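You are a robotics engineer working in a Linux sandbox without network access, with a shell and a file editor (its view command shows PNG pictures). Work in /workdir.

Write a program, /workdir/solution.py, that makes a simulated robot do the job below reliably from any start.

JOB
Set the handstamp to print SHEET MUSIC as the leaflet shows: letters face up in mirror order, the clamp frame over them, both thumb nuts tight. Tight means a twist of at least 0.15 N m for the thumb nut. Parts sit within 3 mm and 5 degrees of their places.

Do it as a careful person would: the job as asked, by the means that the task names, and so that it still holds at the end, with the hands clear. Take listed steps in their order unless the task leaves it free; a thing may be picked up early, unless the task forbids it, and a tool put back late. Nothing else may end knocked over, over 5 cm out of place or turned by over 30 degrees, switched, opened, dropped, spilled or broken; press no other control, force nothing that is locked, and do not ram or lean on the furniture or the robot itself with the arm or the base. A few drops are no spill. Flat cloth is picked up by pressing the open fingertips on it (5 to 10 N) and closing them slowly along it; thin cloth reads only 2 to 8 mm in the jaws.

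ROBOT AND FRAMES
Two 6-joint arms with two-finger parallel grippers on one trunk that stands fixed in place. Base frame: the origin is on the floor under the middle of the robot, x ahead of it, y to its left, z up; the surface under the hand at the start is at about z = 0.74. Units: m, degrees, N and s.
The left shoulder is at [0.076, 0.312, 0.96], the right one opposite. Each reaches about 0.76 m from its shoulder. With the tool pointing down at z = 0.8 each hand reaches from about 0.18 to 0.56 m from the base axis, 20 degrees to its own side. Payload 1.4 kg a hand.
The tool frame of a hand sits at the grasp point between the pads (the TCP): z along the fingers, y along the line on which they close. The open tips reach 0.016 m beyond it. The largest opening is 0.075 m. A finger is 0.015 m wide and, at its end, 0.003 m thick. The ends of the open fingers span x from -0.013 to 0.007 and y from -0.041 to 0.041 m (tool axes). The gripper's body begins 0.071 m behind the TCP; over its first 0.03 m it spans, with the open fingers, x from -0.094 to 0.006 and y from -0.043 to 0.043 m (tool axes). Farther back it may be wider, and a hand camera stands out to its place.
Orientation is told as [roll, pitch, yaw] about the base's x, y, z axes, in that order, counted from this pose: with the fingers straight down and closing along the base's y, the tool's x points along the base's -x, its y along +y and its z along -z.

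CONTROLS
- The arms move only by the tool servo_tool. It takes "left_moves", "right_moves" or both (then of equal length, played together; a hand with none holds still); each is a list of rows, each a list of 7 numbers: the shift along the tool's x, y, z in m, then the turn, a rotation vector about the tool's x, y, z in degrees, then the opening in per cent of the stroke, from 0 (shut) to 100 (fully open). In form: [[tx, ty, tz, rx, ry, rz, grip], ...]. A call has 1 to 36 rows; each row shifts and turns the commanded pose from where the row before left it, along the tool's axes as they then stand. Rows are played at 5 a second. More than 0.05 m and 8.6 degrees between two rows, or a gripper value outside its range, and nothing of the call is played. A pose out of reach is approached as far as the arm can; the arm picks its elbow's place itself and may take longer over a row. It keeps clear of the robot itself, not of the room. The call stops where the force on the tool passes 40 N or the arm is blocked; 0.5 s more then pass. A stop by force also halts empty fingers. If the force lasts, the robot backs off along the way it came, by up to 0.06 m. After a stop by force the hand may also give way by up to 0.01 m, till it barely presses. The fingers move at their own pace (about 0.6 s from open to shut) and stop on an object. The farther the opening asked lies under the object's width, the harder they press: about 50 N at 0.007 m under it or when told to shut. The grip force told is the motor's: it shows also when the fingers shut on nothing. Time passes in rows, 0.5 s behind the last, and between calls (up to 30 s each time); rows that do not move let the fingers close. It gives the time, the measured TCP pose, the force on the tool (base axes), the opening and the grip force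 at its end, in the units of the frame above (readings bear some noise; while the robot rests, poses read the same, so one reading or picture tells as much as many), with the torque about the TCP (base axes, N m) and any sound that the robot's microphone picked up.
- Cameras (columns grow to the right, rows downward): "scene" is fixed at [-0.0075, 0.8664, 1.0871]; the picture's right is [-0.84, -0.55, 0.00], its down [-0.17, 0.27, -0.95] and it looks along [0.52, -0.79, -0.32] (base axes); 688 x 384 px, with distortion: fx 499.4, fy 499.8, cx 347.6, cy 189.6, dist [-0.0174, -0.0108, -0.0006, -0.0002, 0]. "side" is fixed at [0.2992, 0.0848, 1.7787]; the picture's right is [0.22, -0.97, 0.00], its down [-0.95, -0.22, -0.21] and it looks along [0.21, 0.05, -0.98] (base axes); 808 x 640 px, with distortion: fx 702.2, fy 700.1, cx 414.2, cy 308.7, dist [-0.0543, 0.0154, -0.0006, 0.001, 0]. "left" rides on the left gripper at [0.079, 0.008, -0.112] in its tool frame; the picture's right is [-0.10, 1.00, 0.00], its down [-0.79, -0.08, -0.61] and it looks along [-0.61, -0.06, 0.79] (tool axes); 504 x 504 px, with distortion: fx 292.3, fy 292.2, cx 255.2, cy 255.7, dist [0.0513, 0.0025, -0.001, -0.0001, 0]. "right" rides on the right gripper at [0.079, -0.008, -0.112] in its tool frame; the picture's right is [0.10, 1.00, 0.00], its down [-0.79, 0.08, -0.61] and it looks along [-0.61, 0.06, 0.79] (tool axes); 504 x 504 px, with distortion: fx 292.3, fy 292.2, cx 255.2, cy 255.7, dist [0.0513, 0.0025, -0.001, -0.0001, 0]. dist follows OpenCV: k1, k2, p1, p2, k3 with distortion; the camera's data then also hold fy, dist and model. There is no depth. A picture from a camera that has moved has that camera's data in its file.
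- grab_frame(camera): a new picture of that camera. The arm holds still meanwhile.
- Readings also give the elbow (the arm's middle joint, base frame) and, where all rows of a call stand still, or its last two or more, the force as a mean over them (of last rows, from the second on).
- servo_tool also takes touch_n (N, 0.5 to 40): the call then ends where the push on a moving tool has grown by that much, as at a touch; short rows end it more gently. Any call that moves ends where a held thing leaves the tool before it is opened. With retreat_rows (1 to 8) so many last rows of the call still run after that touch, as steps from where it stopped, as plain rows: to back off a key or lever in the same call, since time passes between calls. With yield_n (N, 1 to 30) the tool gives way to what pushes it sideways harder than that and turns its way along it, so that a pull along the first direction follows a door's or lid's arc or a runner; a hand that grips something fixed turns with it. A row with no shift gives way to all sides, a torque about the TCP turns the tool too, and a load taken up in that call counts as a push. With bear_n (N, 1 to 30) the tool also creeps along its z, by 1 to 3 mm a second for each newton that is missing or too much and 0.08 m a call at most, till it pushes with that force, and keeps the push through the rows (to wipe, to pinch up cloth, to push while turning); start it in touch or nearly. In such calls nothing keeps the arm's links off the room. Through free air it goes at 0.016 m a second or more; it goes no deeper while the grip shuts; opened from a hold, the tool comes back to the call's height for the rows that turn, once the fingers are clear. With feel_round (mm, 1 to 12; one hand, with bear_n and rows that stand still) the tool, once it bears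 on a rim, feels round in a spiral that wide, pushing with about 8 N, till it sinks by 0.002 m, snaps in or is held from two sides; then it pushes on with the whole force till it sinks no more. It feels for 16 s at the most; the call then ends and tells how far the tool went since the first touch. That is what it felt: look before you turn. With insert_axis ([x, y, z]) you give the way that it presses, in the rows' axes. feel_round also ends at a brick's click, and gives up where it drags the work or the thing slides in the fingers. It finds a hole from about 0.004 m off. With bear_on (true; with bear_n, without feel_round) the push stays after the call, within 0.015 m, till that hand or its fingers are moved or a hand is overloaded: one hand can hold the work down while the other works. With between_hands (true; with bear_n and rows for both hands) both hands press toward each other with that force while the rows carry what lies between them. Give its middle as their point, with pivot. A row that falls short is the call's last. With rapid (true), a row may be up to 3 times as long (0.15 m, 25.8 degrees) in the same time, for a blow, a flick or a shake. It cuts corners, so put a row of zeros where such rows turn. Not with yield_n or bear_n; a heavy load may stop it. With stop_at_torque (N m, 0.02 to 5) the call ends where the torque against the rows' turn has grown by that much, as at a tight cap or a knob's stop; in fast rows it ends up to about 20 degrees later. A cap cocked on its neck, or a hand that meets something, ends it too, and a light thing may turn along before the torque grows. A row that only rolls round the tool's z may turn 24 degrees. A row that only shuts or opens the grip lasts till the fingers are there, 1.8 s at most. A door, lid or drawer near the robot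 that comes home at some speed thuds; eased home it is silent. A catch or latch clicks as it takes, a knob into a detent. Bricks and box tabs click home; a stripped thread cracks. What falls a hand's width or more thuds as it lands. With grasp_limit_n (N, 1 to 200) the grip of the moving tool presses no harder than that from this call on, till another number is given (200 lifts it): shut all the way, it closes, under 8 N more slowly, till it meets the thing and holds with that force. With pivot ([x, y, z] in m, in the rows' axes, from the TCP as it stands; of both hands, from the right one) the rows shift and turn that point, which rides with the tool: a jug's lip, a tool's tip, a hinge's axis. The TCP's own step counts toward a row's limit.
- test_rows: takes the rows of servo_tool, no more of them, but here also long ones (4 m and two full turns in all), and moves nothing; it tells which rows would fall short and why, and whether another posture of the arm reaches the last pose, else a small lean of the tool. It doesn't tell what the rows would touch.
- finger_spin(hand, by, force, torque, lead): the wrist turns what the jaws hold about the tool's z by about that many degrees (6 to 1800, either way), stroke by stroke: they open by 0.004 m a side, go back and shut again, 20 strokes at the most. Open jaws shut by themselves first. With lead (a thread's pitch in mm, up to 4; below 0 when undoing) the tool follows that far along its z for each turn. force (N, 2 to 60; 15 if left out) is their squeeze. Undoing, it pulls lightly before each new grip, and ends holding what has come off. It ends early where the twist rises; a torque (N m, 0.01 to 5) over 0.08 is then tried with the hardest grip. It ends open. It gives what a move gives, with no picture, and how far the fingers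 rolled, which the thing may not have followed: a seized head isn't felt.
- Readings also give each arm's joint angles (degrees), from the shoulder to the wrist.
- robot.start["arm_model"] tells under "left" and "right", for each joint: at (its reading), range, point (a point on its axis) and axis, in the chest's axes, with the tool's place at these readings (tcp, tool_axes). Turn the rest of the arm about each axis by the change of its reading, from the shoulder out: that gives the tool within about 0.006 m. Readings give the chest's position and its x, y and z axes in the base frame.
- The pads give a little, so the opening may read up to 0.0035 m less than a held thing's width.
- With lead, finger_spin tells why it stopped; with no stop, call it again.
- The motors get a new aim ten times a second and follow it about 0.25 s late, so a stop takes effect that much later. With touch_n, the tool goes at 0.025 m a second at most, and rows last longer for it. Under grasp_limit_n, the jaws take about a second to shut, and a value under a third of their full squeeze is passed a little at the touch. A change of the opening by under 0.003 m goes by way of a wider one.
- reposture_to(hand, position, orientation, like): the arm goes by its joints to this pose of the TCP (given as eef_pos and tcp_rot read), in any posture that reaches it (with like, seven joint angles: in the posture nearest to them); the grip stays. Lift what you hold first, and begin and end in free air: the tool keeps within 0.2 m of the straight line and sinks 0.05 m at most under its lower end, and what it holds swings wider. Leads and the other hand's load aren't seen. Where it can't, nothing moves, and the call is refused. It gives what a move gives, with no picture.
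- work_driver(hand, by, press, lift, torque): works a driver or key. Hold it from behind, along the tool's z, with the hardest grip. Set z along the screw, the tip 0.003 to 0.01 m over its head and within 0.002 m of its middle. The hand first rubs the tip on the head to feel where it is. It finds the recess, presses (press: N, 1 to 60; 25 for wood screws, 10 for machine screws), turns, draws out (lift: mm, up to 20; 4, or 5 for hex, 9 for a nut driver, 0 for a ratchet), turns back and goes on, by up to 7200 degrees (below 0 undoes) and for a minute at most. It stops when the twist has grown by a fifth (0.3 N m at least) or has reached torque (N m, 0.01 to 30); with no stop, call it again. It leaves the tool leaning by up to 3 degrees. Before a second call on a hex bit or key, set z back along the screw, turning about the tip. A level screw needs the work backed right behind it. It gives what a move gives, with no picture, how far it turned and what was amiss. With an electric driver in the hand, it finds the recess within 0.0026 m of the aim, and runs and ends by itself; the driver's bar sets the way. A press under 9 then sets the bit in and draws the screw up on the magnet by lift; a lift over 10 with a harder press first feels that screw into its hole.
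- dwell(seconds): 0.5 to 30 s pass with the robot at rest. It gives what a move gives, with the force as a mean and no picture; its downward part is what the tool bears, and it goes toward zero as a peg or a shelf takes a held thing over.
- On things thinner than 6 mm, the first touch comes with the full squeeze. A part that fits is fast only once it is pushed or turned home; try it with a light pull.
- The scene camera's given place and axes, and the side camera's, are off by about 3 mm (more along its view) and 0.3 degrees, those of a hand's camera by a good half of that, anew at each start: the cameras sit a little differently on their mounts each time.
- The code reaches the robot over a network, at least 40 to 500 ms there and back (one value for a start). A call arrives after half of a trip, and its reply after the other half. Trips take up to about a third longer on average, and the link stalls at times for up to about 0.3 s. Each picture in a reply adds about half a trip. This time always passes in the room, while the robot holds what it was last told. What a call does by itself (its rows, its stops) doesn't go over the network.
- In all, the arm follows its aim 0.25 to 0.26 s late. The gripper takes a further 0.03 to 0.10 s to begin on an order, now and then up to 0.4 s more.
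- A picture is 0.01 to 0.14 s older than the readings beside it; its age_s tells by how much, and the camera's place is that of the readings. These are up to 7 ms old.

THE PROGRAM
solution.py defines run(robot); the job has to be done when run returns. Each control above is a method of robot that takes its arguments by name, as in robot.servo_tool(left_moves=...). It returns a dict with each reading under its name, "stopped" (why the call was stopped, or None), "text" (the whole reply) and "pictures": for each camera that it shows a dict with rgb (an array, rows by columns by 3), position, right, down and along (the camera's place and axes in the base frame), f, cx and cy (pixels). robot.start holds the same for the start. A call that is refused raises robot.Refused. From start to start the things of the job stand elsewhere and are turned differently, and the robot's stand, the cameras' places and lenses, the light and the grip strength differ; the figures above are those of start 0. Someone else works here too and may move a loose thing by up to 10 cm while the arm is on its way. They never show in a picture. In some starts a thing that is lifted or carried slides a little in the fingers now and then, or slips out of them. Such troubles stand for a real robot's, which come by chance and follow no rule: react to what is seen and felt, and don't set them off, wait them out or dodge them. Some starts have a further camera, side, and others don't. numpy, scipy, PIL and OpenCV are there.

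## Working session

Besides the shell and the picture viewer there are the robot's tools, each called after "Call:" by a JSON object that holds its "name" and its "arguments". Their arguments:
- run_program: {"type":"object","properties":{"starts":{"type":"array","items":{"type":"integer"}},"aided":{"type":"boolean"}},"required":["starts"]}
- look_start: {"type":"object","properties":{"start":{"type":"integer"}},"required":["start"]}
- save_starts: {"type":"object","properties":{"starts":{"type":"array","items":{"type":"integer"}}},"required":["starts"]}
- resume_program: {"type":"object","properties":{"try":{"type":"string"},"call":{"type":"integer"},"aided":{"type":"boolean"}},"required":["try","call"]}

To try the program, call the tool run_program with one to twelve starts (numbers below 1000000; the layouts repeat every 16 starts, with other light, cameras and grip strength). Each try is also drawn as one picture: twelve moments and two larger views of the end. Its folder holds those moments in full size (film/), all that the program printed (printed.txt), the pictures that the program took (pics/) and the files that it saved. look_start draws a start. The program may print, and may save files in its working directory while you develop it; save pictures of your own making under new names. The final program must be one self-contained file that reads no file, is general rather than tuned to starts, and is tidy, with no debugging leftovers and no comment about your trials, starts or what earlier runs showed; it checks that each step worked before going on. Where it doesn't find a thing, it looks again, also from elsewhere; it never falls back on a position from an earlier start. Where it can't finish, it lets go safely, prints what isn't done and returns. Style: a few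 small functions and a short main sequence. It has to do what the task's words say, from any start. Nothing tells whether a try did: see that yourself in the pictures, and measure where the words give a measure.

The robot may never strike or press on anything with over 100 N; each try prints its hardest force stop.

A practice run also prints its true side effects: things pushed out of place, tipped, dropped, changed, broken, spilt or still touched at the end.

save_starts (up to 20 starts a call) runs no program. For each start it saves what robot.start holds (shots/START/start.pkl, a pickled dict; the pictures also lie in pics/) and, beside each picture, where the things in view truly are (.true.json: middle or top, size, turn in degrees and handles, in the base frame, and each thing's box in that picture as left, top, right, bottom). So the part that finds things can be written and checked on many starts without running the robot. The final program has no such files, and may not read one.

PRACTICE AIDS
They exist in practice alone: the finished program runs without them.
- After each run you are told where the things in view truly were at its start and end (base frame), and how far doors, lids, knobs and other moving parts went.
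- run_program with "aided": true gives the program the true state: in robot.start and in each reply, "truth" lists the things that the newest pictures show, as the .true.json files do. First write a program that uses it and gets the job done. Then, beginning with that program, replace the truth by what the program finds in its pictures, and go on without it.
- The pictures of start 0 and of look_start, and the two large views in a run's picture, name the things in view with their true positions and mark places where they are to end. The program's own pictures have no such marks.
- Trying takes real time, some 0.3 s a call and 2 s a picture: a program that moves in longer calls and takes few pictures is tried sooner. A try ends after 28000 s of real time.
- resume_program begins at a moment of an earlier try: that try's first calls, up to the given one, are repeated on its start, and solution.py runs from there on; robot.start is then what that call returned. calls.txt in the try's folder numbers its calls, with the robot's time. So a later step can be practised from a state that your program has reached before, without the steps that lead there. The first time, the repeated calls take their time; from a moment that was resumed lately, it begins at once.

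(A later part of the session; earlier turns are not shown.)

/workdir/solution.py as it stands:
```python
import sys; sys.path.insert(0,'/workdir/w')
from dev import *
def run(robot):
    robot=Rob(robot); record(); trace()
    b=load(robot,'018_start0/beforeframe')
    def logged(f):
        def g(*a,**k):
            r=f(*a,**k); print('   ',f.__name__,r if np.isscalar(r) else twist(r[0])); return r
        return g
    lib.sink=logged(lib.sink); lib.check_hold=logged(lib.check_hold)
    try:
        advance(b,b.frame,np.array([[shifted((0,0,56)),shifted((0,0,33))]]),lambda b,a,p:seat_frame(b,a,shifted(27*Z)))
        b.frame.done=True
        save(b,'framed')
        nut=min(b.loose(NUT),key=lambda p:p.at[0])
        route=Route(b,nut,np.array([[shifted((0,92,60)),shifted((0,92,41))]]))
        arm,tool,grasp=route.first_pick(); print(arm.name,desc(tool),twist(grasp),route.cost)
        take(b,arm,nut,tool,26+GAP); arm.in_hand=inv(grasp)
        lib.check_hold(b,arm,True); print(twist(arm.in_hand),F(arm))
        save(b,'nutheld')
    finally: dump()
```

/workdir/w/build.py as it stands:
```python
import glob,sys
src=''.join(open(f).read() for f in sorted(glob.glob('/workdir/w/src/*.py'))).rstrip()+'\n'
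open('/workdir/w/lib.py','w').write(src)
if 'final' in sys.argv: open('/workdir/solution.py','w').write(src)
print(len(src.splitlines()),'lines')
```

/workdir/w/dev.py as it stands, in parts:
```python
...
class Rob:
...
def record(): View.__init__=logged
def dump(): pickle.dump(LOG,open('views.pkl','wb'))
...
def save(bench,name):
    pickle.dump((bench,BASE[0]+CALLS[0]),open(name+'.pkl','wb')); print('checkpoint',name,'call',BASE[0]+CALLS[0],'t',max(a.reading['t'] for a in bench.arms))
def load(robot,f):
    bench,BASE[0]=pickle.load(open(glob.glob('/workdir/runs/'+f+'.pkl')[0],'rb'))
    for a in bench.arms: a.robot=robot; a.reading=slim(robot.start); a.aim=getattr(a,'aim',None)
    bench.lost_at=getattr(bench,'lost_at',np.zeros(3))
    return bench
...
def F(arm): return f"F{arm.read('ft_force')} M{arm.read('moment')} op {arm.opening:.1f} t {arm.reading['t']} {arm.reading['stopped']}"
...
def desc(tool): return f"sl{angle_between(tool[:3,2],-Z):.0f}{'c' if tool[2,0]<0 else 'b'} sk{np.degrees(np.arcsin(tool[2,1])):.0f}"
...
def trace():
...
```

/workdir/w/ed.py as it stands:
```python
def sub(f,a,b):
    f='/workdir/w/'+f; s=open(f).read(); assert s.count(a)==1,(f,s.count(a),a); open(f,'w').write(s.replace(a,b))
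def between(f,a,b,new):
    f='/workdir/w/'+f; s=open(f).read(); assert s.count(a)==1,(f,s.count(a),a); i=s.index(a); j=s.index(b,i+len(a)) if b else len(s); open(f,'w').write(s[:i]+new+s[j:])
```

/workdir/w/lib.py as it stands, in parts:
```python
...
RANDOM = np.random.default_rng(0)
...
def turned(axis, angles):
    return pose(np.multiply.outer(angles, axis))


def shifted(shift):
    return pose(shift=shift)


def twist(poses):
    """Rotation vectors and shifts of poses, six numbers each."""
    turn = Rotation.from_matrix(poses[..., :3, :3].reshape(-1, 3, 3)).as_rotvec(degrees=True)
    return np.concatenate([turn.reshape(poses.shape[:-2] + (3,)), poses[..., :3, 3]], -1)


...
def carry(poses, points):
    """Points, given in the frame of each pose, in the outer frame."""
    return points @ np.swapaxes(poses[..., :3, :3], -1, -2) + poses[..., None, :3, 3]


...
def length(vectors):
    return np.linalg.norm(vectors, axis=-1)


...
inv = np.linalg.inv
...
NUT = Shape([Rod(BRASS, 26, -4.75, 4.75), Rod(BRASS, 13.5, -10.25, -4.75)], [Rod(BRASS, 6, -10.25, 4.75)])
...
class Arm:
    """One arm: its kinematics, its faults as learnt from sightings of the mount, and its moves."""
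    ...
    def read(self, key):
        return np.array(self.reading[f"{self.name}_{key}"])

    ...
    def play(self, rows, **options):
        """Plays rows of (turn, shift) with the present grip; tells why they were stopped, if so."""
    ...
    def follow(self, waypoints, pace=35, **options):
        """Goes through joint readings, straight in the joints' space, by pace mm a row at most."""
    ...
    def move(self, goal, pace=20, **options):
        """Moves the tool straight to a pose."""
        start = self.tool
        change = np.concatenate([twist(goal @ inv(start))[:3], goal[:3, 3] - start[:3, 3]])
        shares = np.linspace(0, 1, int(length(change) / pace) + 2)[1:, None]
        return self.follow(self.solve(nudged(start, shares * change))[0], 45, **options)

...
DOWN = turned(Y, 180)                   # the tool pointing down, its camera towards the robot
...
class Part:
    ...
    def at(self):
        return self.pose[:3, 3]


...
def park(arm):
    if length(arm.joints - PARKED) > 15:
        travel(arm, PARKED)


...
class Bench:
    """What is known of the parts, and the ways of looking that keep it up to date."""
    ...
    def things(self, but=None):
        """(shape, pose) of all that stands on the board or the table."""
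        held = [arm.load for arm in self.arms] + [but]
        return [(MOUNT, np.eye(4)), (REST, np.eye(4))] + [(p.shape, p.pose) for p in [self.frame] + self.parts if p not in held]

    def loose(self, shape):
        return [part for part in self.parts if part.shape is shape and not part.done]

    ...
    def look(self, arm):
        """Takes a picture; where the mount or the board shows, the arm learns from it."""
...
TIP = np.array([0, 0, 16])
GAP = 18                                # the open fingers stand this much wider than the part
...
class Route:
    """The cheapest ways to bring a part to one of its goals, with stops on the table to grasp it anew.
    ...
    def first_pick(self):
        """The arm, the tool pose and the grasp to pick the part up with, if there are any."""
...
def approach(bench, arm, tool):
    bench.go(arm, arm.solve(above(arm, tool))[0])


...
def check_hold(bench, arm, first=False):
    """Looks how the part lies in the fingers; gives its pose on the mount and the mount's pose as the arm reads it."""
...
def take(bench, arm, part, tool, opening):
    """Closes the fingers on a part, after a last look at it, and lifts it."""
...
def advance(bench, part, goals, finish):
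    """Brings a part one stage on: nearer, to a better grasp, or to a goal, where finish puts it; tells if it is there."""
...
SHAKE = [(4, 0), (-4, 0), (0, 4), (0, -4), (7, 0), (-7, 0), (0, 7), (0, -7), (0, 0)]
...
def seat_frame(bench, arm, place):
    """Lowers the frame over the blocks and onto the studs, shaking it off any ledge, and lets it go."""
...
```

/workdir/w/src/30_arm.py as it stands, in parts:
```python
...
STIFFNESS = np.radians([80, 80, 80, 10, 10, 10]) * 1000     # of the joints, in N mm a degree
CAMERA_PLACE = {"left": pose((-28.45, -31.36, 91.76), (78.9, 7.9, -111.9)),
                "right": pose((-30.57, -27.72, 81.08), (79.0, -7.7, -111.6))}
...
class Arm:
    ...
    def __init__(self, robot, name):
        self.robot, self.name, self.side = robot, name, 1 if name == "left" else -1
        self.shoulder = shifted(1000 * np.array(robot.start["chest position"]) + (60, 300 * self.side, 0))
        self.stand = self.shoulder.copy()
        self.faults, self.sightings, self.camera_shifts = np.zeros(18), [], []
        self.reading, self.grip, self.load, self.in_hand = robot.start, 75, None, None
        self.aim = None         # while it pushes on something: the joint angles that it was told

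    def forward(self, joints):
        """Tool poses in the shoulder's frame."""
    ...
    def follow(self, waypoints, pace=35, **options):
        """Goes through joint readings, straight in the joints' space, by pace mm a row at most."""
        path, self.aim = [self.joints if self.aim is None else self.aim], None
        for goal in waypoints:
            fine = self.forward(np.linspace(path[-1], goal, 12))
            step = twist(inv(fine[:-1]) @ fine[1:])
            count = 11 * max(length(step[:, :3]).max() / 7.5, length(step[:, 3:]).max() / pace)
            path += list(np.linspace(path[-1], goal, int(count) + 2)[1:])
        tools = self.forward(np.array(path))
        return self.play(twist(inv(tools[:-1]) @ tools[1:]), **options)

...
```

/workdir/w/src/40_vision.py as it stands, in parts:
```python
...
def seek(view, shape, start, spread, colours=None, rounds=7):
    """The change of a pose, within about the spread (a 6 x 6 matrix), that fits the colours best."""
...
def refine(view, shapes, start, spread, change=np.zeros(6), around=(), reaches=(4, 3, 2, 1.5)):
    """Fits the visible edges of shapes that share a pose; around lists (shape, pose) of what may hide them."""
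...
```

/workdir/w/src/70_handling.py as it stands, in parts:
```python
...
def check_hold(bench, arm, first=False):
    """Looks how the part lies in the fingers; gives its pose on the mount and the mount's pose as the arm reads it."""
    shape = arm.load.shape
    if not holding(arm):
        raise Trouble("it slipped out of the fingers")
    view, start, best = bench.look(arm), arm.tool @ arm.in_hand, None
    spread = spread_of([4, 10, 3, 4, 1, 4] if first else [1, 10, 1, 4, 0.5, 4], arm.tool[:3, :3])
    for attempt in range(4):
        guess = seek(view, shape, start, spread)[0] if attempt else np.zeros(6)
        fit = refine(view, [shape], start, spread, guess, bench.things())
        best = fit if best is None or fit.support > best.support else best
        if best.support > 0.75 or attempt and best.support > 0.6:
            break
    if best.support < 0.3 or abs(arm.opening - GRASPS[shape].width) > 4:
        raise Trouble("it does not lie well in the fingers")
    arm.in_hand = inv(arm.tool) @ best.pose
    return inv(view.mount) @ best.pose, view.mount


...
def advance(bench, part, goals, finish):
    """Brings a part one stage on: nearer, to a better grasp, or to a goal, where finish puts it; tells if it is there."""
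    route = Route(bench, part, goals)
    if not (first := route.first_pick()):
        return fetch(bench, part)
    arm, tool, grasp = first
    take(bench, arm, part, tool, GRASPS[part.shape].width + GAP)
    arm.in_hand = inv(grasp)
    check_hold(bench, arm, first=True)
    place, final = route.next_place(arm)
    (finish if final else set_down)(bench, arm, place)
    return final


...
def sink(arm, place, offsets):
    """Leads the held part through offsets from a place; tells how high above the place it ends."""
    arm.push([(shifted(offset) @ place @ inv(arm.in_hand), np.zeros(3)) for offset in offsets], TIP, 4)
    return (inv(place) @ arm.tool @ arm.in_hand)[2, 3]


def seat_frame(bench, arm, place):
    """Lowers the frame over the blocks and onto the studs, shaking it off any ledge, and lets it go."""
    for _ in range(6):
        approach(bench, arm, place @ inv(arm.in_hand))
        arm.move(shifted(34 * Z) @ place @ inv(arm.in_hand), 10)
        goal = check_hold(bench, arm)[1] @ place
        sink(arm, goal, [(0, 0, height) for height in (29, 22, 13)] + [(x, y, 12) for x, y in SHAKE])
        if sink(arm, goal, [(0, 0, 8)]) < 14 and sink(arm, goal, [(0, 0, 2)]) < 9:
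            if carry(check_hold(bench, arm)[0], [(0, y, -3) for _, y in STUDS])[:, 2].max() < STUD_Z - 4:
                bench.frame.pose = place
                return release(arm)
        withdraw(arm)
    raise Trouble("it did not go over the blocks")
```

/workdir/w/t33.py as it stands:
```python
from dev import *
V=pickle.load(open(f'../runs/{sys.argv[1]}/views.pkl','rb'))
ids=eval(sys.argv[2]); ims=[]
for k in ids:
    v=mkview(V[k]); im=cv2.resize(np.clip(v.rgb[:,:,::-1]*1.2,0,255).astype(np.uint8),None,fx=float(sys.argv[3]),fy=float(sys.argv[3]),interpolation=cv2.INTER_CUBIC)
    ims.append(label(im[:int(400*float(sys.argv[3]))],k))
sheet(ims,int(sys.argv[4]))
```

View /workdir/w/a.png

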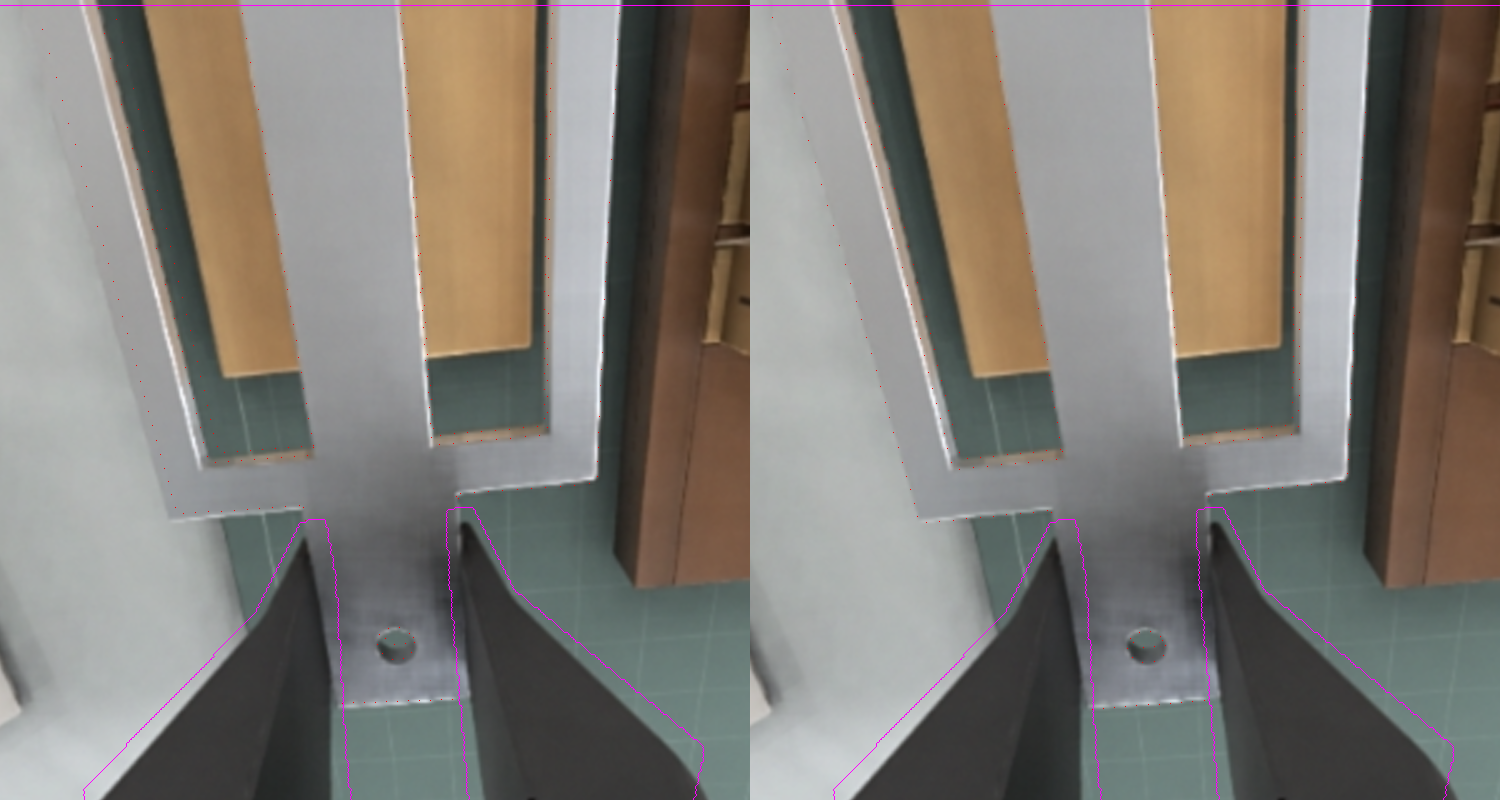

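```bash
cd /workdir/w; python3 - <<'E'
from ed import *
between('src/70_handling.py','''    for attempt in range(4):
        guess = seek(view, shape, start, spread)[0] if attempt''','''    if best.support < 0.3 or''','''    for attempt in range(5):
        guess = seek(view, shape, start, spread)[0] if attempt > 1 else np.zeros(6)
        fit = refine(view, [shape], start, spread, guess, bench.things(), (8, 6) * (attempt == 1) + (4, 3, 2, 1.5))
        best = fit if best is None or fit.support > best.support else best
        if best.support > 0.75 or attempt > 1 and best.support > 0.6:
            break
''')
sub('src/70_handling.py','''    arm.in_hand = inv(grasp)
''','''    miss = carry(arm.in_hand @ grasp, [TIP])[0] - TIP
    arm.in_hand = shifted(miss * (1, 0, 1)) @ inv(grasp)        # the pads square the part up and centre it
''')
E
python3 build.py; cd ..; python3 - <<'E'
s=open('solution.py').read()
s=s.replace("shifted((0,0,33))","shifted((0,0,40))").replace("    try:\n","""    play=Arm.play
    def p2(s,rows,**k):
        r=play(s,rows,**k); print('      play',len(rows),np.round(np.sum(rows,0)[3:],1),carry(s.tool,[TIP])[0].round(1),s.opening); return r
    Arm.play=p2
    d=lib.descend
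    def d2(arm,tool): print('      goal',carry(tool,[TIP])[0]); d(arm,tool)
    lib.descend=d2
    try:
""")
open('solution.py','w').write(s)
E
```

```text
1299 lines
```

Call:
{"name": "resume_program", "arguments": {"try": "runs/018_start0", "call": 368}}

```text
start 0: the program crashed; ended at 823 s after 50 calls; force stops 0; side effects: stamp frame is still touched; picture: runs/021_start0/film.png
truly, at the start (base frame, m): letter s block middle [0.512, -0.151, 0.765], turned 113.0 degrees; letter h block middle [0.585, 0.402, 0.765], turned 119.0 degrees; letter e block middle [0.575, -0.025, 0.765], turned 79.0 degrees; letter e block middle [0.519, 0.431, 0.765], turned -180.0 degrees; letter t block middle [0.31, 0.15, 0.758], turned 62.0 degrees; letter m block middle [0.348, 0.508, 0.749], turned 7.0 degrees; letter u block middle [0.552, -0.196, 0.765], turned 3.0 degrees; letter s block middle [0.353, 0.251, 0.758], turned 176.0 degrees; letter i block middle [0.346, 0.425, 0.751], turned 83.0 degrees; letter c block middle [0.523, -0.113, 0.765], turned 100.0 degrees; clamp frame middle [0.587, 0.15, 0.764], turned -90.0 degrees; thumb nut middle [0.354, 0.047, 0.747], turned -29.0 degrees; thumb nut middle [0.623, 0.004, 0.754], turned 38.0 degrees; stamp mount middle [0.485, 0.15, 0.768], turned -90.0 degrees; stamp project board middle [0.515, 0.15, 0.743], turned -90.0 degrees
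truly, at the end (base frame, m): letter s block middle [0.464, 0.149, 0.779], turned -90.0 degrees; letter h block middle [0.504, 0.127, 0.779], turned 90.0 degrees; letter e block middle [0.504, 0.171, 0.779], turned -90.0 degrees; letter e block middle [0.504, 0.149, 0.779], turned -90.0 degrees; letter t block middle [0.504, 0.192, 0.779], turned -90.0 degrees; letter m block middle [0.464, 0.106, 0.779], turned -90.0 degrees; letter u block middle [0.464, 0.127, 0.779], turned -90.0 degrees; letter s block middle [0.504, 0.106, 0.779], turned 90.0 degrees; letter i block middle [0.464, 0.17, 0.779], turned 90.0 degrees; letter c block middle [0.464, 0.192, 0.779], turned -90.0 degrees; clamp frame middle [0.482, 0.149, 0.811], turned -90.0 degrees; thumb nut middle [0.354, 0.047, 0.747], turned -29.0 degrees; thumb nut middle [0.623, 0.004, 0.754], turned 38.0 degrees; stamp mount middle [0.484, 0.149, 0.768], turned -90.0 degrees; stamp project board middle [0.515, 0.15, 0.743], turned -90.0 degrees; frame rest middle [0.587, 0.15, 0.754], turned -90.0 degrees
truly, parts that move: closet door slides from 0 (shut) to 880 (open) mm: 880 at the start, 880 to 880 on the way, 880 at the end
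2.2 28.2] [-0.8 76.5 25.1] 27.400000000000002
    sink 10.67074383141109
      play 2 [-0.7 -0.   3.9] [-0.6 76.6 24.1] 27.400000000000002
    sink 9.670858081406761
      play 2 [-1.  -0.   5.9] [-0.6 76.6 23.7] 27.400000000000002
    sink 9.270840228949833
      play 4 [  8.3   0.9 -43.8] [-3.6 77.3 54.4] 27.400000000000002
      play 1 [ 0.7 -3.3 -6.6] [ 1.2 77.5 62.6] 27.400000000000002
      play 2 [-2.9  1.  14. ] [ 1.3 78.1 55. ] 27.400000000000002
    check_hold [ 0.13 -0.81 -0.14  1.57  0.65 67.49]
      play 34 [-4.3  1.8 28.4] [-0.6 76.8 24.4] 27.400000000000002
    sink 10.306962398763332
      play 2 [-0.7 -0.   3.9] [-0.6 76.7 23.7] 27.400000000000002
    sink 9.622530717793927
      play 2 [-1.  -0.   5.9] [-0.5 76.5 23.3] 27.400000000000002
    sink 9.220179500219313
      play 4 [  8.5   0.  -43.7] [-2.7 77.1 53.7] 27.400000000000002
      play 1 [ 0.7 -2.5 -7.2] [ 0.3 77.7 60.3] 27.400000000000002
      play 2 [-2.2  0.2 11.7] [ 3.3 77.9 56.6] 27.400000000000002
    check_hold [-0.1  -0.89  0.16  3.99  0.6  69.33]
      play 35 [-4.8  3.7 29.9] [-0.2 75.6 24. ] 27.400000000000002
    sink 9.633081463869567
      play 2 [-0.7 -0.   3.9] [ 0.  76.  23.9] 27.400000000000002
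    sink 9.519550191851362
      play 2 [-1.  -0.   5.9] [ 0.1 76.7 23.5] 27.400000000000002
    sink 9.125875302312064
      play 4 [  8.3  -0.5 -43.7] [-2.8 77.  52.6] 27.400000000000002
Traceback (most recent call last):
  File "solution.py", line 19, in run
    advance(b,b.frame,np.array([[shifted((0,0,56)),shifted((0,0,40))]]),lambda b,a,p:seat_frame(b,a,shifted(27*Z)))
    ~~~~~~~^^^^^^^^^^^^^^^^^^^^^^^^^^^^^^^^^^^^^^^^^^^^^^^^^^^^^^^^^^^^^^^^^^^^^^^^^^^^^^^^^^^^^^^^^^^^^^^^^^^^^^^^
  File "/workdir/w/lib.py", line 1197, in advance
    (finish if final else set_down)(bench, arm, place)
    ~~~~~~~~~~~~~~~~~~~~~~~~~~~~~~~^^^^^^^^^^^^^^^^^^^
  File "solution.py", line 19, in <lambda>
    advance(b,b.frame,np.array([[shifted((0,0,56)),shifted((0,0,40))]]),lambda b,a,p:seat_frame(b,a,shifted(27*Z)))
                                                                                     ~~~~~~~~~~^^^^^^^^^^^^^^^^^^^
  File "/workdir/w/lib.py", line 1262, in seat_frame
    raise Trouble("it did not go over the blocks")
lib.Trouble: it did not go over the blocks
```

```bash
cd /workdir; head -22 runs/021_start0/printed.txt; grep -E "sink|check" runs/021_start0/printed.txt; grep -c . runs/021_start0/calls.txt
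```

```text
c368 v0 0s take left FRAME None [102.   0.  17.] up1.00 sl8b sk-0
      play 5 [-35.1 -60.6 138.2] [101.3  81.6  67.5] 75.0
      goal [101.76  77.61  11.75]
      play 3 [-2.7  0.2 40.8] [102.7  76.5  31.3] 46.0
      play 4 [-4.4  0.8 19.1] [102.9  76.2  10.1] 46.0
      play 1 [-1.3  1.1 -1.8] [98.7 77.1  5.1] 46.0
      play 1 [0. 0. 0.] [99.7 78.1  6. ] 27.400000000000002
      play 5 [  9.    0.2 -54.1] [101.9  78.2  61.8] 27.400000000000002
    check_hold [  0.64  -0.15   0.25 102.81   1.92  73.56]
      play 5 [ -6.1 101.6  -0.2] [-3.9 80.3 58.7] 27.400000000000002
      play 2 [ 0.9 -3.8 10.5] [ 0.7 77.9 51.7] 27.400000000000002
    check_hold [ 0.39 -0.27 -0.28  1.19  2.37 63.81]
      play 34 [-1.9  1.7 25.4] [-0.1 75.5 24.3] 27.400000000000002
    sink 10.161644611695792
      play 2 [-0.7 -0.   3.9] [-0.  75.2 23.9] 27.400000000000002
    sink 9.75835065746896
      play 2 [-1.  -0.   5.9] [ 0.3 75.6 23.8] 27.400000000000002
    sink 9.776984654094885
      play 4 [  7.3  -0.9 -44.1] [-1.9 75.  53. ] 27.400000000000002
      play 1 [-1.4 -2.1 -8.2] [ 0.1 79.3 60.5] 27.400000000000002
      play 2 [-0.6  0.1 12.2] [ 2.7 77.2 57.3] 27.400000000000002
    check_hold [ 0.   -0.83 -0.23  3.12  1.52 69.99]
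    check_hold [  0.64  -0.15   0.25 102.81   1.92  73.56]
    check_hold [ 0.39 -0.27 -0.28  1.19  2.37 63.81]
    sink 10.161644611695792
    sink 9.75835065746896
    sink 9.776984654094885
    check_hold [ 0.   -0.83 -0.23  3.12  1.52 69.99]
    sink 10.453802938552741
    sink 9.853377944756627
    sink 9.354890136322648
    check_hold [ 0.06 -0.94 -0.03  4.91 -0.2  69.01]
    sink 10.098003838090467
    sink 9.898901730599949
    sink 9.568380599379836
    check_hold [-0.1  -0.81 -0.21  1.93  0.13 67.7 ]
    sink 10.67074383141109
    sink 9.670858081406761
    sink 9.270840228949833
    check_hold [ 0.13 -0.81 -0.14  1.57  0.65 67.49]
    sink 10.306962398763332
    sink 9.622530717793927
    sink 9.220179500219313
    check_hold [-0.1  -0.89  0.16  3.99  0.6  69.33]
    sink 9.633081463869567
    sink 9.519550191851362
    sink 9.125875302312064
418
```

```bash
cd /workdir; cat > solution.py <<'E'
import sys; sys.path.insert(0,'/workdir/w')
from dev import *
def run(robot):
    robot=Rob(robot); b=Bench(robot); out={}
    for arm in b.arms:
        data=[]
        for base in ([15,35,75,55,90,20],[-10,5,110,50,80,-40]):
            arm.follow([np.array(base,float)+(0,-15,0,0,0,0)])
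            for k in range(16):
                q0=arm.joints; d=RANDOM.normal(0,2,6)
                arm.follow([q0+d]); data.append((d,arm.joints-q0,arm.joints))
        d,dq,q=map(np.array,zip(*data)); lag=d-dq; s=np.sign(dq); ok=(np.abs(dq[1:])>.3)&(np.abs(dq[:-1])>.3); ok[15]=False
        w=[];r=[]
        for j in range(6):
            x=(s[1:]-s[:-1])[ok[:,j],j]/2; y=lag[1:][ok[:,j],j]; w.append(x@y/(x@x)); r.append(np.std(y-w[-1]*x))
        print(arm.name,'width',np.array(w),'rest',np.array(r),'raw',lag.std(0))
        park(arm)
E
```

```text
(no output)
```

Call:
{"name": "run_program", "arguments": {"starts": [0,1,6]}}

```text
start 0: the program ran to its end; ended at 73 s after 70 calls; force stops 0; side effects: none; picture: runs/022_start0/film.png
truly, at the start (base frame, m): letter s block middle [0.512, -0.151, 0.765], turned 113.0 degrees; letter h block middle [0.585, 0.402, 0.765], turned 119.0 degrees; letter e block middle [0.575, -0.025, 0.765], turned 79.0 degrees; letter e block middle [0.519, 0.431, 0.765], turned -180.0 degrees; letter t block middle [0.31, 0.15, 0.758], turned 62.0 degrees; letter m block middle [0.348, 0.508, 0.749], turned 7.0 degrees; letter u block middle [0.552, -0.196, 0.765], turned 3.0 degrees; letter s block middle [0.353, 0.251, 0.758], turned 176.0 degrees; letter i block middle [0.346, 0.425, 0.751], turned 83.0 degrees; letter c block middle [0.523, -0.113, 0.765], turned 100.0 degrees; clamp frame middle [0.587, 0.15, 0.764], turned -90.0 degrees; thumb nut middle [0.354, 0.047, 0.747], turned -29.0 degrees; thumb nut middle [0.623, 0.004, 0.754], turned 38.0 degrees; stamp mount middle [0.485, 0.15, 0.768], turned -90.0 degrees; stamp project board middle [0.515, 0.15, 0.743], turned -90.0 degrees
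truly, at the end (base frame, m): letter s block middle [0.512, -0.151, 0.765], turned 113.0 degrees; letter h block middle [0.585, 0.402, 0.765], turned 119.0 degrees; letter e block middle [0.575, -0.025, 0.765], turned 79.0 degrees; letter e block middle [0.519, 0.431, 0.765], turned -180.0 degrees; letter t block middle [0.31, 0.15, 0.758], turned 62.0 degrees; letter m block middle [0.348, 0.508, 0.749], turned 7.0 degrees; letter u block middle [0.552, -0.196, 0.765], turned 3.0 degrees; letter s block middle [0.353, 0.251, 0.758], turned 176.0 degrees; letter i block middle [0.346, 0.425, 0.751], turned 83.0 degrees; letter c block middle [0.523, -0.113, 0.765], turned 100.0 degrees; clamp frame middle [0.587, 0.15, 0.764], turned -90.0 degrees; thumb nut middle [0.354, 0.047, 0.747], turned -29.0 degrees; thumb nut middle [0.623, 0.004, 0.754], turned 38.0 degrees; closet door middle [0.227, -0.666, 1.056], slid to 0.88 (shut 0.0, open 0.88); pink t-shirt middle [0.539, -0.425, 0.775], its own corners (two of the hem, then the upper outer ends) [[0.458, -0.421, 0.742], [0.534, -0.402, 0.741], [0.555, -0.524, 0.741], [0.478, -0.352, 0.743]], the middle of its top edge [0.63, -0.478, 0.742], 17% lying open
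truly, parts that move: closet door slides from 0 (shut) to 880 (open) mm: 880 at the start, 880 to 880 on the way, 880 at the end
left width [0.28 0.78 0.44 0.58 0.25 0.31] rest [0.17 0.22 0.34 0.31 0.21 0.2 ] raw [0.25 0.51 0.52 0.48 0.27 0.29]
right width [0.33 0.65 0.42 0.54 0.39 0.33] rest [0.18 0.26 0.34 0.25 0.22 0.22] raw [0.28 0.54 0.48 0.45 0.38 0.27]

start 1: the program ran to its end; ended at 86 s after 70 calls; force stops 0; side effects: none; picture: runs/022_start1/film.png
truly, at the start (base frame, m): letter s block middle [0.342, 0.037, 0.758], turned 118.0 degrees; letter h block middle [0.524, 0.247, 0.765], turned -23.0 degrees; letter e block middle [0.378, -0.035, 0.758], turned 10.0 degrees; letter e block middle [0.707, -0.005, 0.758], turned 106.0 degrees; letter t block middle [0.623, 0.335, 0.765], turned 88.0 degrees; letter m block middle [0.396, 0.277, 0.758], turned -44.0 degrees; letter u block middle [0.574, -0.258, 0.765], turned 118.0 degrees; letter s block middle [0.648, -0.316, 0.765], turned -177.0 degrees; letter i block middle [0.371, 0.194, 0.758], turned 88.0 degrees; letter c block middle [0.501, -0.146, 0.765], turned -35.0 degrees; clamp frame middle [0.637, 0.0, 0.764], turned -90.0 degrees; thumb nut middle [0.517, 0.366, 0.751], turned -169.0 degrees; thumb nut middle [0.507, -0.355, 0.754], turned 75.0 degrees; stamp mount middle [0.535, 0.0, 0.768], turned -90.0 degrees; stamp project board middle [0.565, 0.0, 0.743], turned -90.0 degrees
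truly, at the end (base frame, m): letter s block middle [0.342, 0.037, 0.758], turned 118.0 degrees; letter h block middle [0.524, 0.247, 0.765], turned -23.0 degrees; letter e block middle [0.378, -0.035, 0.758], turned 10.0 degrees; letter e block middle [0.707, -0.005, 0.758], turned 106.0 degrees; letter t block middle [0.623, 0.335, 0.765], turned 88.0 degrees; letter m block middle [0.396, 0.277, 0.758], turned -44.0 degrees; letter u block middle [0.574, -0.258, 0.765], turned 118.0 degrees; letter s block middle [0.648, -0.316, 0.765], turned -177.0 degrees; letter i block middle [0.371, 0.194, 0.758], turned 88.0 degrees; letter c block middle [0.501, -0.146, 0.765], turned -35.0 degrees; clamp frame middle [0.637, 0.0, 0.764], turned -90.0 degrees; thumb nut middle [0.517, 0.366, 0.751], turned -169.0 degrees; thumb nut middle [0.507, -0.355, 0.754], turned 75.0 degrees; closet door middle [0.277, -0.816, 1.056], slid to 0.88 (shut 0.0, open 0.88); pink t-shirt middle [0.589, -0.575, 0.775], its own corners (two of the hem, then the upper outer ends) [[0.508, -0.571, 0.742], [0.584, -0.552, 0.741], [0.605, -0.674, 0.741], [0.528, -0.502, 0.743]], the middle of its top edge [0.68, -0.628, 0.742], 17% lying open
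truly, parts that move: closet door slides from 0 (shut) to 880 (open) mm: 880 at the start, 880 to 880 on the way, 880 at the end
left width [0.31 0.68 0.54 0.31 0.5  0.49] rest [0.2  0.25 0.26 0.26 0.26 0.24] raw [0.3  0.49 0.5  0.34 0.39 0.42]
right width [0.31 0.66 0.55 0.48 0.34 0.32] rest [0.14 0.2  0.36 0.26 0.21 0.19] raw [0.26 0.58 0.48 0.45 0.31 0.32]

start 6: the program ran to its end; ended at 70 s after 70 calls; force stops 0; side effects: none; picture: runs/022_start6/film.png
truly, at the start (base frame, m): letter s block middle [0.466, 0.037, 0.765], turned -5.0 degrees; letter h block middle [0.563, 0.348, 0.765], turned 55.0 degrees; letter e block middle [0.447, -0.17, 0.765], turned 80.0 degrees; letter e block middle [0.521, 0.283, 0.765], turned 76.0 degrees; letter t block middle [0.616, 0.502, 0.749], turned -48.0 degrees; letter m block middle [0.711, 0.316, 0.758], turned -95.0 degrees; letter u block middle [0.577, -0.218, 0.765], turned 14.0 degrees; letter s block middle [0.484, -0.291, 0.749], turned -173.0 degrees; letter i block middle [0.683, 0.359, 0.765], turned 27.0 degrees; letter c block middle [0.403, 0.134, 0.751], turned -100.0 degrees; clamp frame middle [0.637, 0.1, 0.764], turned -90.0 degrees; thumb nut middle [0.59, 0.256, 0.754], turned 85.0 degrees; thumb nut middle [0.725, 0.128, 0.747], turned 103.0 degrees; stamp mount middle [0.535, 0.1, 0.768], turned -90.0 degrees; stamp project board middle [0.565, 0.1, 0.743], turned -90.0 degrees; frame rest middle [0.637, 0.1, 0.754], turned -90.0 degrees
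truly, at the end (base frame, m): letter s block middle [0.466, 0.037, 0.765], turned -5.0 degrees; letter h block middle [0.563, 0.348, 0.765], turned 55.0 degrees; letter e block middle [0.447, -0.17, 0.765], turned 80.0 degrees; letter e block middle [0.521, 0.283, 0.765], turned 76.0 degrees; letter t block middle [0.616, 0.502, 0.749], turned -48.0 degrees; letter m block middle [0.711, 0.316, 0.758], turned -95.0 degrees; letter u block middle [0.577, -0.218, 0.765], turned 14.0 degrees; letter s block middle [0.484, -0.291, 0.749], turned -173.0 degrees; letter i block middle [0.683, 0.359, 0.765], turned 27.0 degrees; letter c block middle [0.403, 0.134, 0.751], turned -100.0 degrees; clamp frame middle [0.637, 0.1, 0.764], turned -90.0 degrees; thumb nut middle [0.59, 0.256, 0.754], turned 85.0 degrees; thumb nut middle [0.725, 0.128, 0.747], turned 103.0 degrees; closet door middle [0.277, -0.716, 1.056], slid to 0.88 (shut 0.0, open 0.88); pink t-shirt middle [0.589, -0.475, 0.775], its own corners (two of the hem, then the upper outer ends) [[0.508, -0.471, 0.742], [0.584, -0.452, 0.741], [0.605, -0.574, 0.741], [0.528, -0.402, 0.743]], the middle of its top edge [0.68, -0.528, 0.742], 17% lying open
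truly, parts that move: closet door slides from 0 (shut) to 880 (open) mm: 880 at the start, 880 to 880 on the way, 880 at the end
left width [0.37 0.67 0.49 0.37 0.32 0.34] rest [0.11 0.26 0.34 0.31 0.19 0.26] raw [0.29 0.52 0.47 0.41 0.3  0.33]
right width [0.35 0.84 0.64 0.54 0.4  0.38] rest [0.14 0.3  0.58 0.43 0.22 0.18] raw [0.25 0.64 0.65 0.55 0.36 0.31]
```

```bash
cd /workdir/w; python3 - <<'E'
from ed import *
sub('src/30_arm.py','''CAMERA_PLACE = {''','''DEAD_BAND = np.array([0.16, 0.35, 0.25, 0.22, 0.18, 0.17])  # how far friction keeps each joint behind its aim
CAMERA_PLACE = {''')
sub('src/30_arm.py','''        self.aim = None         # while it pushes on something: the joint angles that it was told
''','''        self.told = self.joints
        self.aim = None         # while it pushes on something: the joint angles that it strives for
''')
between('src/30_arm.py','''        path, self.aim = [self.joints if self.aim is None else self.aim], None''','''        return self.play(twist(''','''        last = self.joints if self.aim is None else self.aim
        lag = np.clip(self.told - last, -DEAD_BAND, DEAD_BAND)
        path = [last + lag]
        for goal in waypoints:
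            lag, last = np.clip(lag + 3 * (goal - last), -DEAD_BAND, DEAD_BAND), goal
            fine = self.forward(np.linspace(path[-1], goal + lag, 12))
            step = twist(inv(fine[:-1]) @ fine[1:])
            count = 11 * max(length(step[:, :3]).max() / 7.5, length(step[:, 3:]).max() / pace)
            path += list(np.linspace(path[-1], goal + lag, int(count) + 2)[1:])
        tools, self.told, self.aim = self.forward(np.array(path)), path[-1], None
''')
sub('src/70_handling.py','''        if sink(arm, goal, [(0, 0, 8)]) < 14 and sink(arm, goal, [(0, 0, 2)]) < 9:
            if carry''','''        if sink(arm, goal, [(0, 0, 8)]) < 14:
            sink(arm, goal, [(0, 0, 1)])
            if carry''')
sub('dev.py',"a.aim=getattr(a,'aim',None)","a.aim=getattr(a,'aim',None); a.told=getattr(a,'told',a.joints)")
E
python3 build.py
```

```text
1305 lines
```

```bash
cd /workdir; cat > solution.py <<'E'
import sys; sys.path.insert(0,'/workdir/w')
from dev import *
def run(robot):
    robot=Rob(robot); record(); trace()
    b=load(robot,'018_start0/beforeframe')
    def logged(f):
        def g(*a,**k):
            r=f(*a,**k); print('   ',f.__name__,r if np.isscalar(r) else twist(r[0])); return r
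        return g
    lib.sink=logged(lib.sink); lib.check_hold=logged(lib.check_hold)
    mv=Arm.move
    def m2(s,goal,*a,**k):
        r=mv(s,goal,*a,**k); print('      move err',(carry(s.tool,[TIP])-carry(goal,[TIP]))[0].round(1)); return r
    Arm.move=m2
    try:
        advance(b,b.frame,np.array([[shifted((0,0,56)),shifted((0,0,40))]]),lambda b,a,p:seat_frame(b,a,shifted(27*Z)))
        b.frame.done=True
        save(b,'framed')
        nut=min(b.loose(NUT),key=lambda p:p.at[0])
        route=Route(b,nut,np.array([[shifted((0,92,60)),shifted((0,92,43))]]))
        arm,tool,grasp=route.first_pick(); print(arm.name,desc(tool),twist(grasp),route.cost)
        take(b,arm,nut,tool,26+GAP); arm.in_hand=inv(grasp)
        lib.check_hold(b,arm,True); print(twist(arm.in_hand),F(arm))
        save(b,'nutheld')
    finally: dump()
E
```

```text
(no output)
```

Call:
{"name": "resume_program", "arguments": {"try": "runs/018_start0", "call": 368}}

```text
start 0: the program ran to its end; ended at 768 s after 24 calls; force stops 0; side effects: stamp nut is still touched; picture: runs/023_start0/film.png
truly, at the start (base frame, m): letter s block middle [0.512, -0.151, 0.765], turned 113.0 degrees; letter h block middle [0.585, 0.402, 0.765], turned 119.0 degrees; letter e block middle [0.575, -0.025, 0.765], turned 79.0 degrees; letter e block middle [0.519, 0.431, 0.765], turned -180.0 degrees; letter t block middle [0.31, 0.15, 0.758], turned 62.0 degrees; letter m block middle [0.348, 0.508, 0.749], turned 7.0 degrees; letter u block middle [0.552, -0.196, 0.765], turned 3.0 degrees; letter s block middle [0.353, 0.251, 0.758], turned 176.0 degrees; letter i block middle [0.346, 0.425, 0.751], turned 83.0 degrees; letter c block middle [0.523, -0.113, 0.765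], turned 100.0 degrees; clamp frame middle [0.587, 0.15, 0.764], turned -90.0 degrees; thumb nut middle [0.354, 0.047, 0.747], turned -29.0 degrees; thumb nut middle [0.623, 0.004, 0.754], turned 38.0 degrees; stamp mount middle [0.485, 0.15, 0.768], turned -90.0 degrees; stamp project board middle [0.515, 0.15, 0.743], turned -90.0 degrees
truly, at the end (base frame, m): letter s block middle [0.464, 0.149, 0.779], turned -90.0 degrees; letter h block middle [0.504, 0.127, 0.779], turned 90.0 degrees; letter e block middle [0.504, 0.17, 0.779], turned -90.0 degrees; letter e block middle [0.504, 0.149, 0.779], turned -90.0 degrees; letter t block middle [0.504, 0.192, 0.779], turned -90.0 degrees; letter m block middle [0.464, 0.105, 0.779], turned -90.0 degrees; letter u block middle [0.464, 0.127, 0.779], turned -90.0 degrees; letter s block middle [0.504, 0.106, 0.779], turned 90.0 degrees; letter i block middle [0.464, 0.17, 0.779], turned 90.0 degrees; letter c block middle [0.464, 0.192, 0.779], turned -90.0 degrees; clamp frame middle [0.483, 0.149, 0.774], turned -90.0 degrees; thumb nut middle [0.352, 0.047, 0.815], turned -25.0 degrees; thumb nut middle [0.623, 0.004, 0.754], turned 38.0 degrees; stamp mount middle [0.484, 0.149, 0.768], turned -90.0 degrees; closet door middle [0.227, -0.666, 1.056], slid to 0.88 (shut 0.0, open 0.88); stamp project board middle [0.515, 0.15, 0.743], turned -90.0 degrees
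truly, parts that move: closet door slides from 0 (shut) to 880 (open) mm: 880 at the start, 880 to 880 on the way, 880 at the end
c368 v0 0s take left FRAME None [102.   0.  17.] up1.00 sl8b sk-0
      move err [ 2.2 -0.9  1. ]
      move err [ 0.5  0.2 -0.9]
      move err [ -4.    3.1 -12.4]
    check_hold [ 0.48  0.37 -0.13 98.94  2.96 55.33]
      move err [-1.4 -0.  -0.3]
    check_hold [ 0.18  0.37 -0.04 -0.73  2.01 60.33]
    sink 10.951136511509864
    sink 7.828514655752345
    sink 3.54624069740321
    check_hold [ 0.44 -0.39  0.04 -0.85 -0.26 30.2 ]
      move err [ 0.1 -2.1  3.2]
checkpoint framed call 385 t 756.9
left sl0c sk0 [ 90.   155.88  -0.    -0.     0.    12.  ] 3.2683196902381453
      move err [1.5 0.8 2.2]
      move err [-0.4 -0.3 -0. ]
      move err [ 1.   1.2 -2.1]
    check_hold [   3.9     2.95    0.08 -131.95 -103.01   68.49]
[ -87.63 -151.77    4.     -1.48   -0.28   12.25] F[ 2.6 -2.5 -0.6] M[ 0.   -0.06  0.03] op 23.7 t 767.9 None
checkpoint nutheld call 392 t 767.9
```

```bash
cd /workdir; cat > solution.py <<'E'
import sys; sys.path.insert(0,'/workdir/w')
from dev import *
def run(robot):
    robot=Rob(robot); record(); trace()
    b=load(robot,'023_start0/nutheld'); arm=b.arms[0]
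    try:
        arm.in_hand=shifted(arm.in_hand[:3,3])@inv(DOWN)
        place=turned(Z,0); place[:3,3]=(0,92,52.25)
        approach(b,arm,place@inv(arm.in_hand))
        arm.move(shifted(10*Z)@place@inv(arm.in_hand),10)
        P,mount=check_hold(b,arm); print(twist(P),twist(mount),twist(arm.in_hand),arm.joints)
        goal=mount@place
        felt=lambda: twist(inv(goal)@arm.tool@arm.in_hand)
        sink(arm,goal,[(0,0,5),(0,0,0),(0,0,-7)]); print('down',felt(),F(arm))
        print(twist(check_hold(b,arm)[0]))
        sink(arm,goal,[(x,y,-8) for x,y in SHAKE]); print('shaken',felt(),F(arm))
        print(twist(check_hold(b,arm)[0]))
        save(b,'onstud')
        for by in (360,1080):
            arm.reading=r=robot.finger_spin(hand=arm.name,by=by,force=15,torque=0.2,lead=1); arm.aim=None
            print(r['text'][:900]); print([k for k in r if not k.startswith(('left','right'))]); print(felt(),arm.joints)
            b.look(arm)
    finally: dump()
E
```

```text
(no output)
```

Call:
{"name": "resume_program", "arguments": {"try": "runs/023_start0", "call": 392}}

```text
start 0: the program ran to its end; ended at 811 s after 11 calls; force stops 0; side effects: stamp frame is still touched; stamp nut is still touched; picture: runs/024_start0/film.png
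truly, at the start (base frame, m): letter s block middle [0.512, -0.151, 0.765], turned 113.0 degrees; letter h block middle [0.585, 0.402, 0.765], turned 119.0 degrees; letter e block middle [0.575, -0.025, 0.765], turned 79.0 degrees; letter e block middle [0.519, 0.431, 0.765], turned -180.0 degrees; letter t block middle [0.31, 0.15, 0.758], turned 62.0 degrees; letter m block middle [0.348, 0.508, 0.749], turned 7.0 degrees; letter u block middle [0.552, -0.196, 0.765], turned 3.0 degrees; letter s block middle [0.353, 0.251, 0.758], turned 176.0 degrees; letter i block middle [0.346, 0.425, 0.751], turned 83.0 degrees; letter c block middle [0.523, -0.113, 0.765], turned 100.0 degrees; clamp frame middle [0.587, 0.15, 0.764], turned -90.0 degrees; thumb nut middle [0.354, 0.047, 0.747], turned -29.0 degrees; thumb nut middle [0.623, 0.004, 0.754], turned 38.0 degrees; stamp mount middle [0.485, 0.15, 0.768], turned -90.0 degrees; stamp project board middle [0.515, 0.15, 0.743], turned -90.0 degrees
truly, at the end (base frame, m): letter s block middle [0.465, 0.149, 0.779], turned -90.0 degrees; letter h block middle [0.504, 0.128, 0.779], turned 90.0 degrees; letter e block middle [0.505, 0.171, 0.779], turned -90.0 degrees; letter e block middle [0.505, 0.149, 0.779], turned -90.0 degrees; letter t block middle [0.505, 0.192, 0.779], turned -90.0 degrees; letter m block middle [0.465, 0.106, 0.779], turned -90.0 degrees; letter u block middle [0.465, 0.128, 0.779], turned -90.0 degrees; letter s block middle [0.504, 0.106, 0.779], turned 90.0 degrees; letter i block middle [0.465, 0.171, 0.779], turned 90.0 degrees; letter c block middle [0.465, 0.192, 0.779], turned -90.0 degrees; clamp frame middle [0.484, 0.149, 0.774], turned -90.0 degrees; thumb nut middle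 [0.485, 0.241, 0.79], turned -101.0 degrees; thumb nut middle [0.623, 0.004, 0.754], turned 38.0 degrees; stamp mount middle [0.485, 0.149, 0.768], turned -90.0 degrees; stamp project board middle [0.515, 0.15, 0.743], turned -90.0 degrees; frame rest middle [0.587, 0.15, 0.754], turned -90.0 degrees
truly, parts that move: closet door slides from 0 (shut) to 880 (open) mm: 880 at the start, 880 to 880 on the way, 880 at the end
[-0.22  6.56  0.1   3.21 94.26 63.12] [ 0.24 -0.37  0.1  -0.91 -2.28 -1.47] [   0.   -173.86    0.03   -1.77   -0.27   12.68] [ 6.21 51.08 67.07 61.25 88.38 10.61]
down [ 0.02  0.23 -0.1  -1.02 -2.1  -4.54] F[2.8 0.1 4.4] M[ 0.04 -0.01  0.01] op 23.6 t 774.9 None
[ 0.03  1.01 -0.16 -1.86 89.36 48.99]
shaken [ 0.41  0.07  0.23 -0.15 -0.68 -4.41] F[ 0.6 -0.2  3.4] M[0.07 0.04 0.02] op 23.6 t 781.3 None
[ 0.56  0.11  0.06 -1.62 88.86 48.99]
checkpoint onstud call 399 t 781.3
t: 809.9
left_eef_pos: [0.4746, 0.2379, 0.7933]
left_tcp_rot: [5.9, 3.9, -130.7]
left_ft_force: [0.7, -0.1, 0.5]
left_moment: [-0.06, 0.1, 0.15]
left_opening: 0.0247
left_grasp_force: 13.5
left_joint angles: [14.3, 33.7, 0.0, 106.8, 32.5, 90.9, -116.7]
left_elbow: [0.2224, 0.2607, 1.1806]
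right_eef_pos: [0.2217, -0.4736, 1.0214]
right_tcp_rot: [0.0, -0.6, 0.0]
right_ft_force: [1.6, 0.5, 0.9]
right_moment: [0.01, 0.0, -0.03]
right_opening: 0.075
right_grasp_force: 0.0
right_joint angles: [-40.4, -0.5, 0.0, 95.5, 84.5, 89.6, -40.4]
right_elbow: [0.0747, -0.3121, 1.2228]
chest position: [-0.0, 0.0002, 0.96]
chest axes: [[1.0, 0.0, 0.0], [0.0, 1.0, 0.0], [0.0, 0.0, 1.0]]
fingers rolled: 113.0
strokes: 5
stopped: the arm has no room for the strokes
['stopped', 'text', 't', 'chest position', 'chest axes', 'fingers rolled', 'strokes', 'pictures']
[  15.74    0.96 -134.23   -6.53   -5.61  -17.76] [  14.26   33.66  106.92   32.4    90.85 -116.69]
t: 811.1
left_eef_pos: [0.468, 0.2324, 0.7919]
left_tcp_rot: [5.1, 2.3, -131.2]
left_ft_force: [0.3, -0.9, -0.4]
left_moment: [-0.02, 0.04, 0.01]
left_opening: 0.0
left_grasp_force: 38.8
left_joint angles: [14.8, 33.6, 0.0, 106.8, 33.9, 89.8, -116.5]
left_elbow: [0.2224, 0.2592, 1.1823]
right_eef_pos: [0.2217, -0.4736, 1.0214]
right_tcp_rot: [0.0, -0.6, 0.0]
right_ft_force: [-0.1, -0.2, 0.0]
right_moment: [0.01, -0.02, -0.01]
right_opening: 0.075
right_grasp_force: 0.1
right_joint angles: [-40.4, -0.5, 0.0, 95.5, 84.5, 89.6, -40.4]
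right_elbow: [0.0747, -0.3121, 1.2228]
chest position: [-0.0, 0.0002, 0.96]
chest axes: [[1.0, 0.0, 0.0], [0.0, 1.0, 0.0], [0.0, 0.0, 1.0]]
fingers rolled: 0.0
strokes: 0
stopped: the grip shut on nothing
['stopped', 'text', 't', 'chest position', 'chest axes', 'fingers rolled', 'strokes', 'pictures']
[  13.5     0.93 -134.86  -13.48  -11.13  -19.14] [  14.81   33.69  106.72   33.99   89.79 -116.48]
```

```bash
cd /workdir/w; OMP_NUM_THREADS=1 python3 t33.py 024_start0 "[0,2,3,4]" 1.5 2
```

```text
Traceback (most recent call last):
  File "/workdir/w/t33.py", line 5, in <module>
    v=mkview(V[k]); im=cv2.resize(np.clip(v.rgb[:,:,::-1]*1.2,0,255).astype(np.uint8),None,fx=float(sys.argv[3]),fy=float(sys.argv[3]),interpolation=cv2.INTER_CUBIC)
  File "/workdir/w/dev.py", line 29, in mkview
    arm=Arm(Fake,e['name']); arm.stand=e['stand']; arm.faults=e['faults']; arm.camera_shifts=e.get('shifts',[])
  File "/workdir/w/lib.py", line 218, in __init__
    self.told = self.joints
                ^^^^^^^^^^^
  File "/workdir/w/lib.py", line 252, in joints
    tool = shifted(1000 * self.read("eef_pos"))
                          ~~~~~~~~~^^^^^^^^^^^
  File "/workdir/w/lib.py", line 248, in read
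    return np.array(self.reading[f"{self.name}_{key}"])
                    ~~~~~~~~~~~~^^^^^^^^^^^^^^^^^^^^^^
KeyError: 'left_eef_pos'
```

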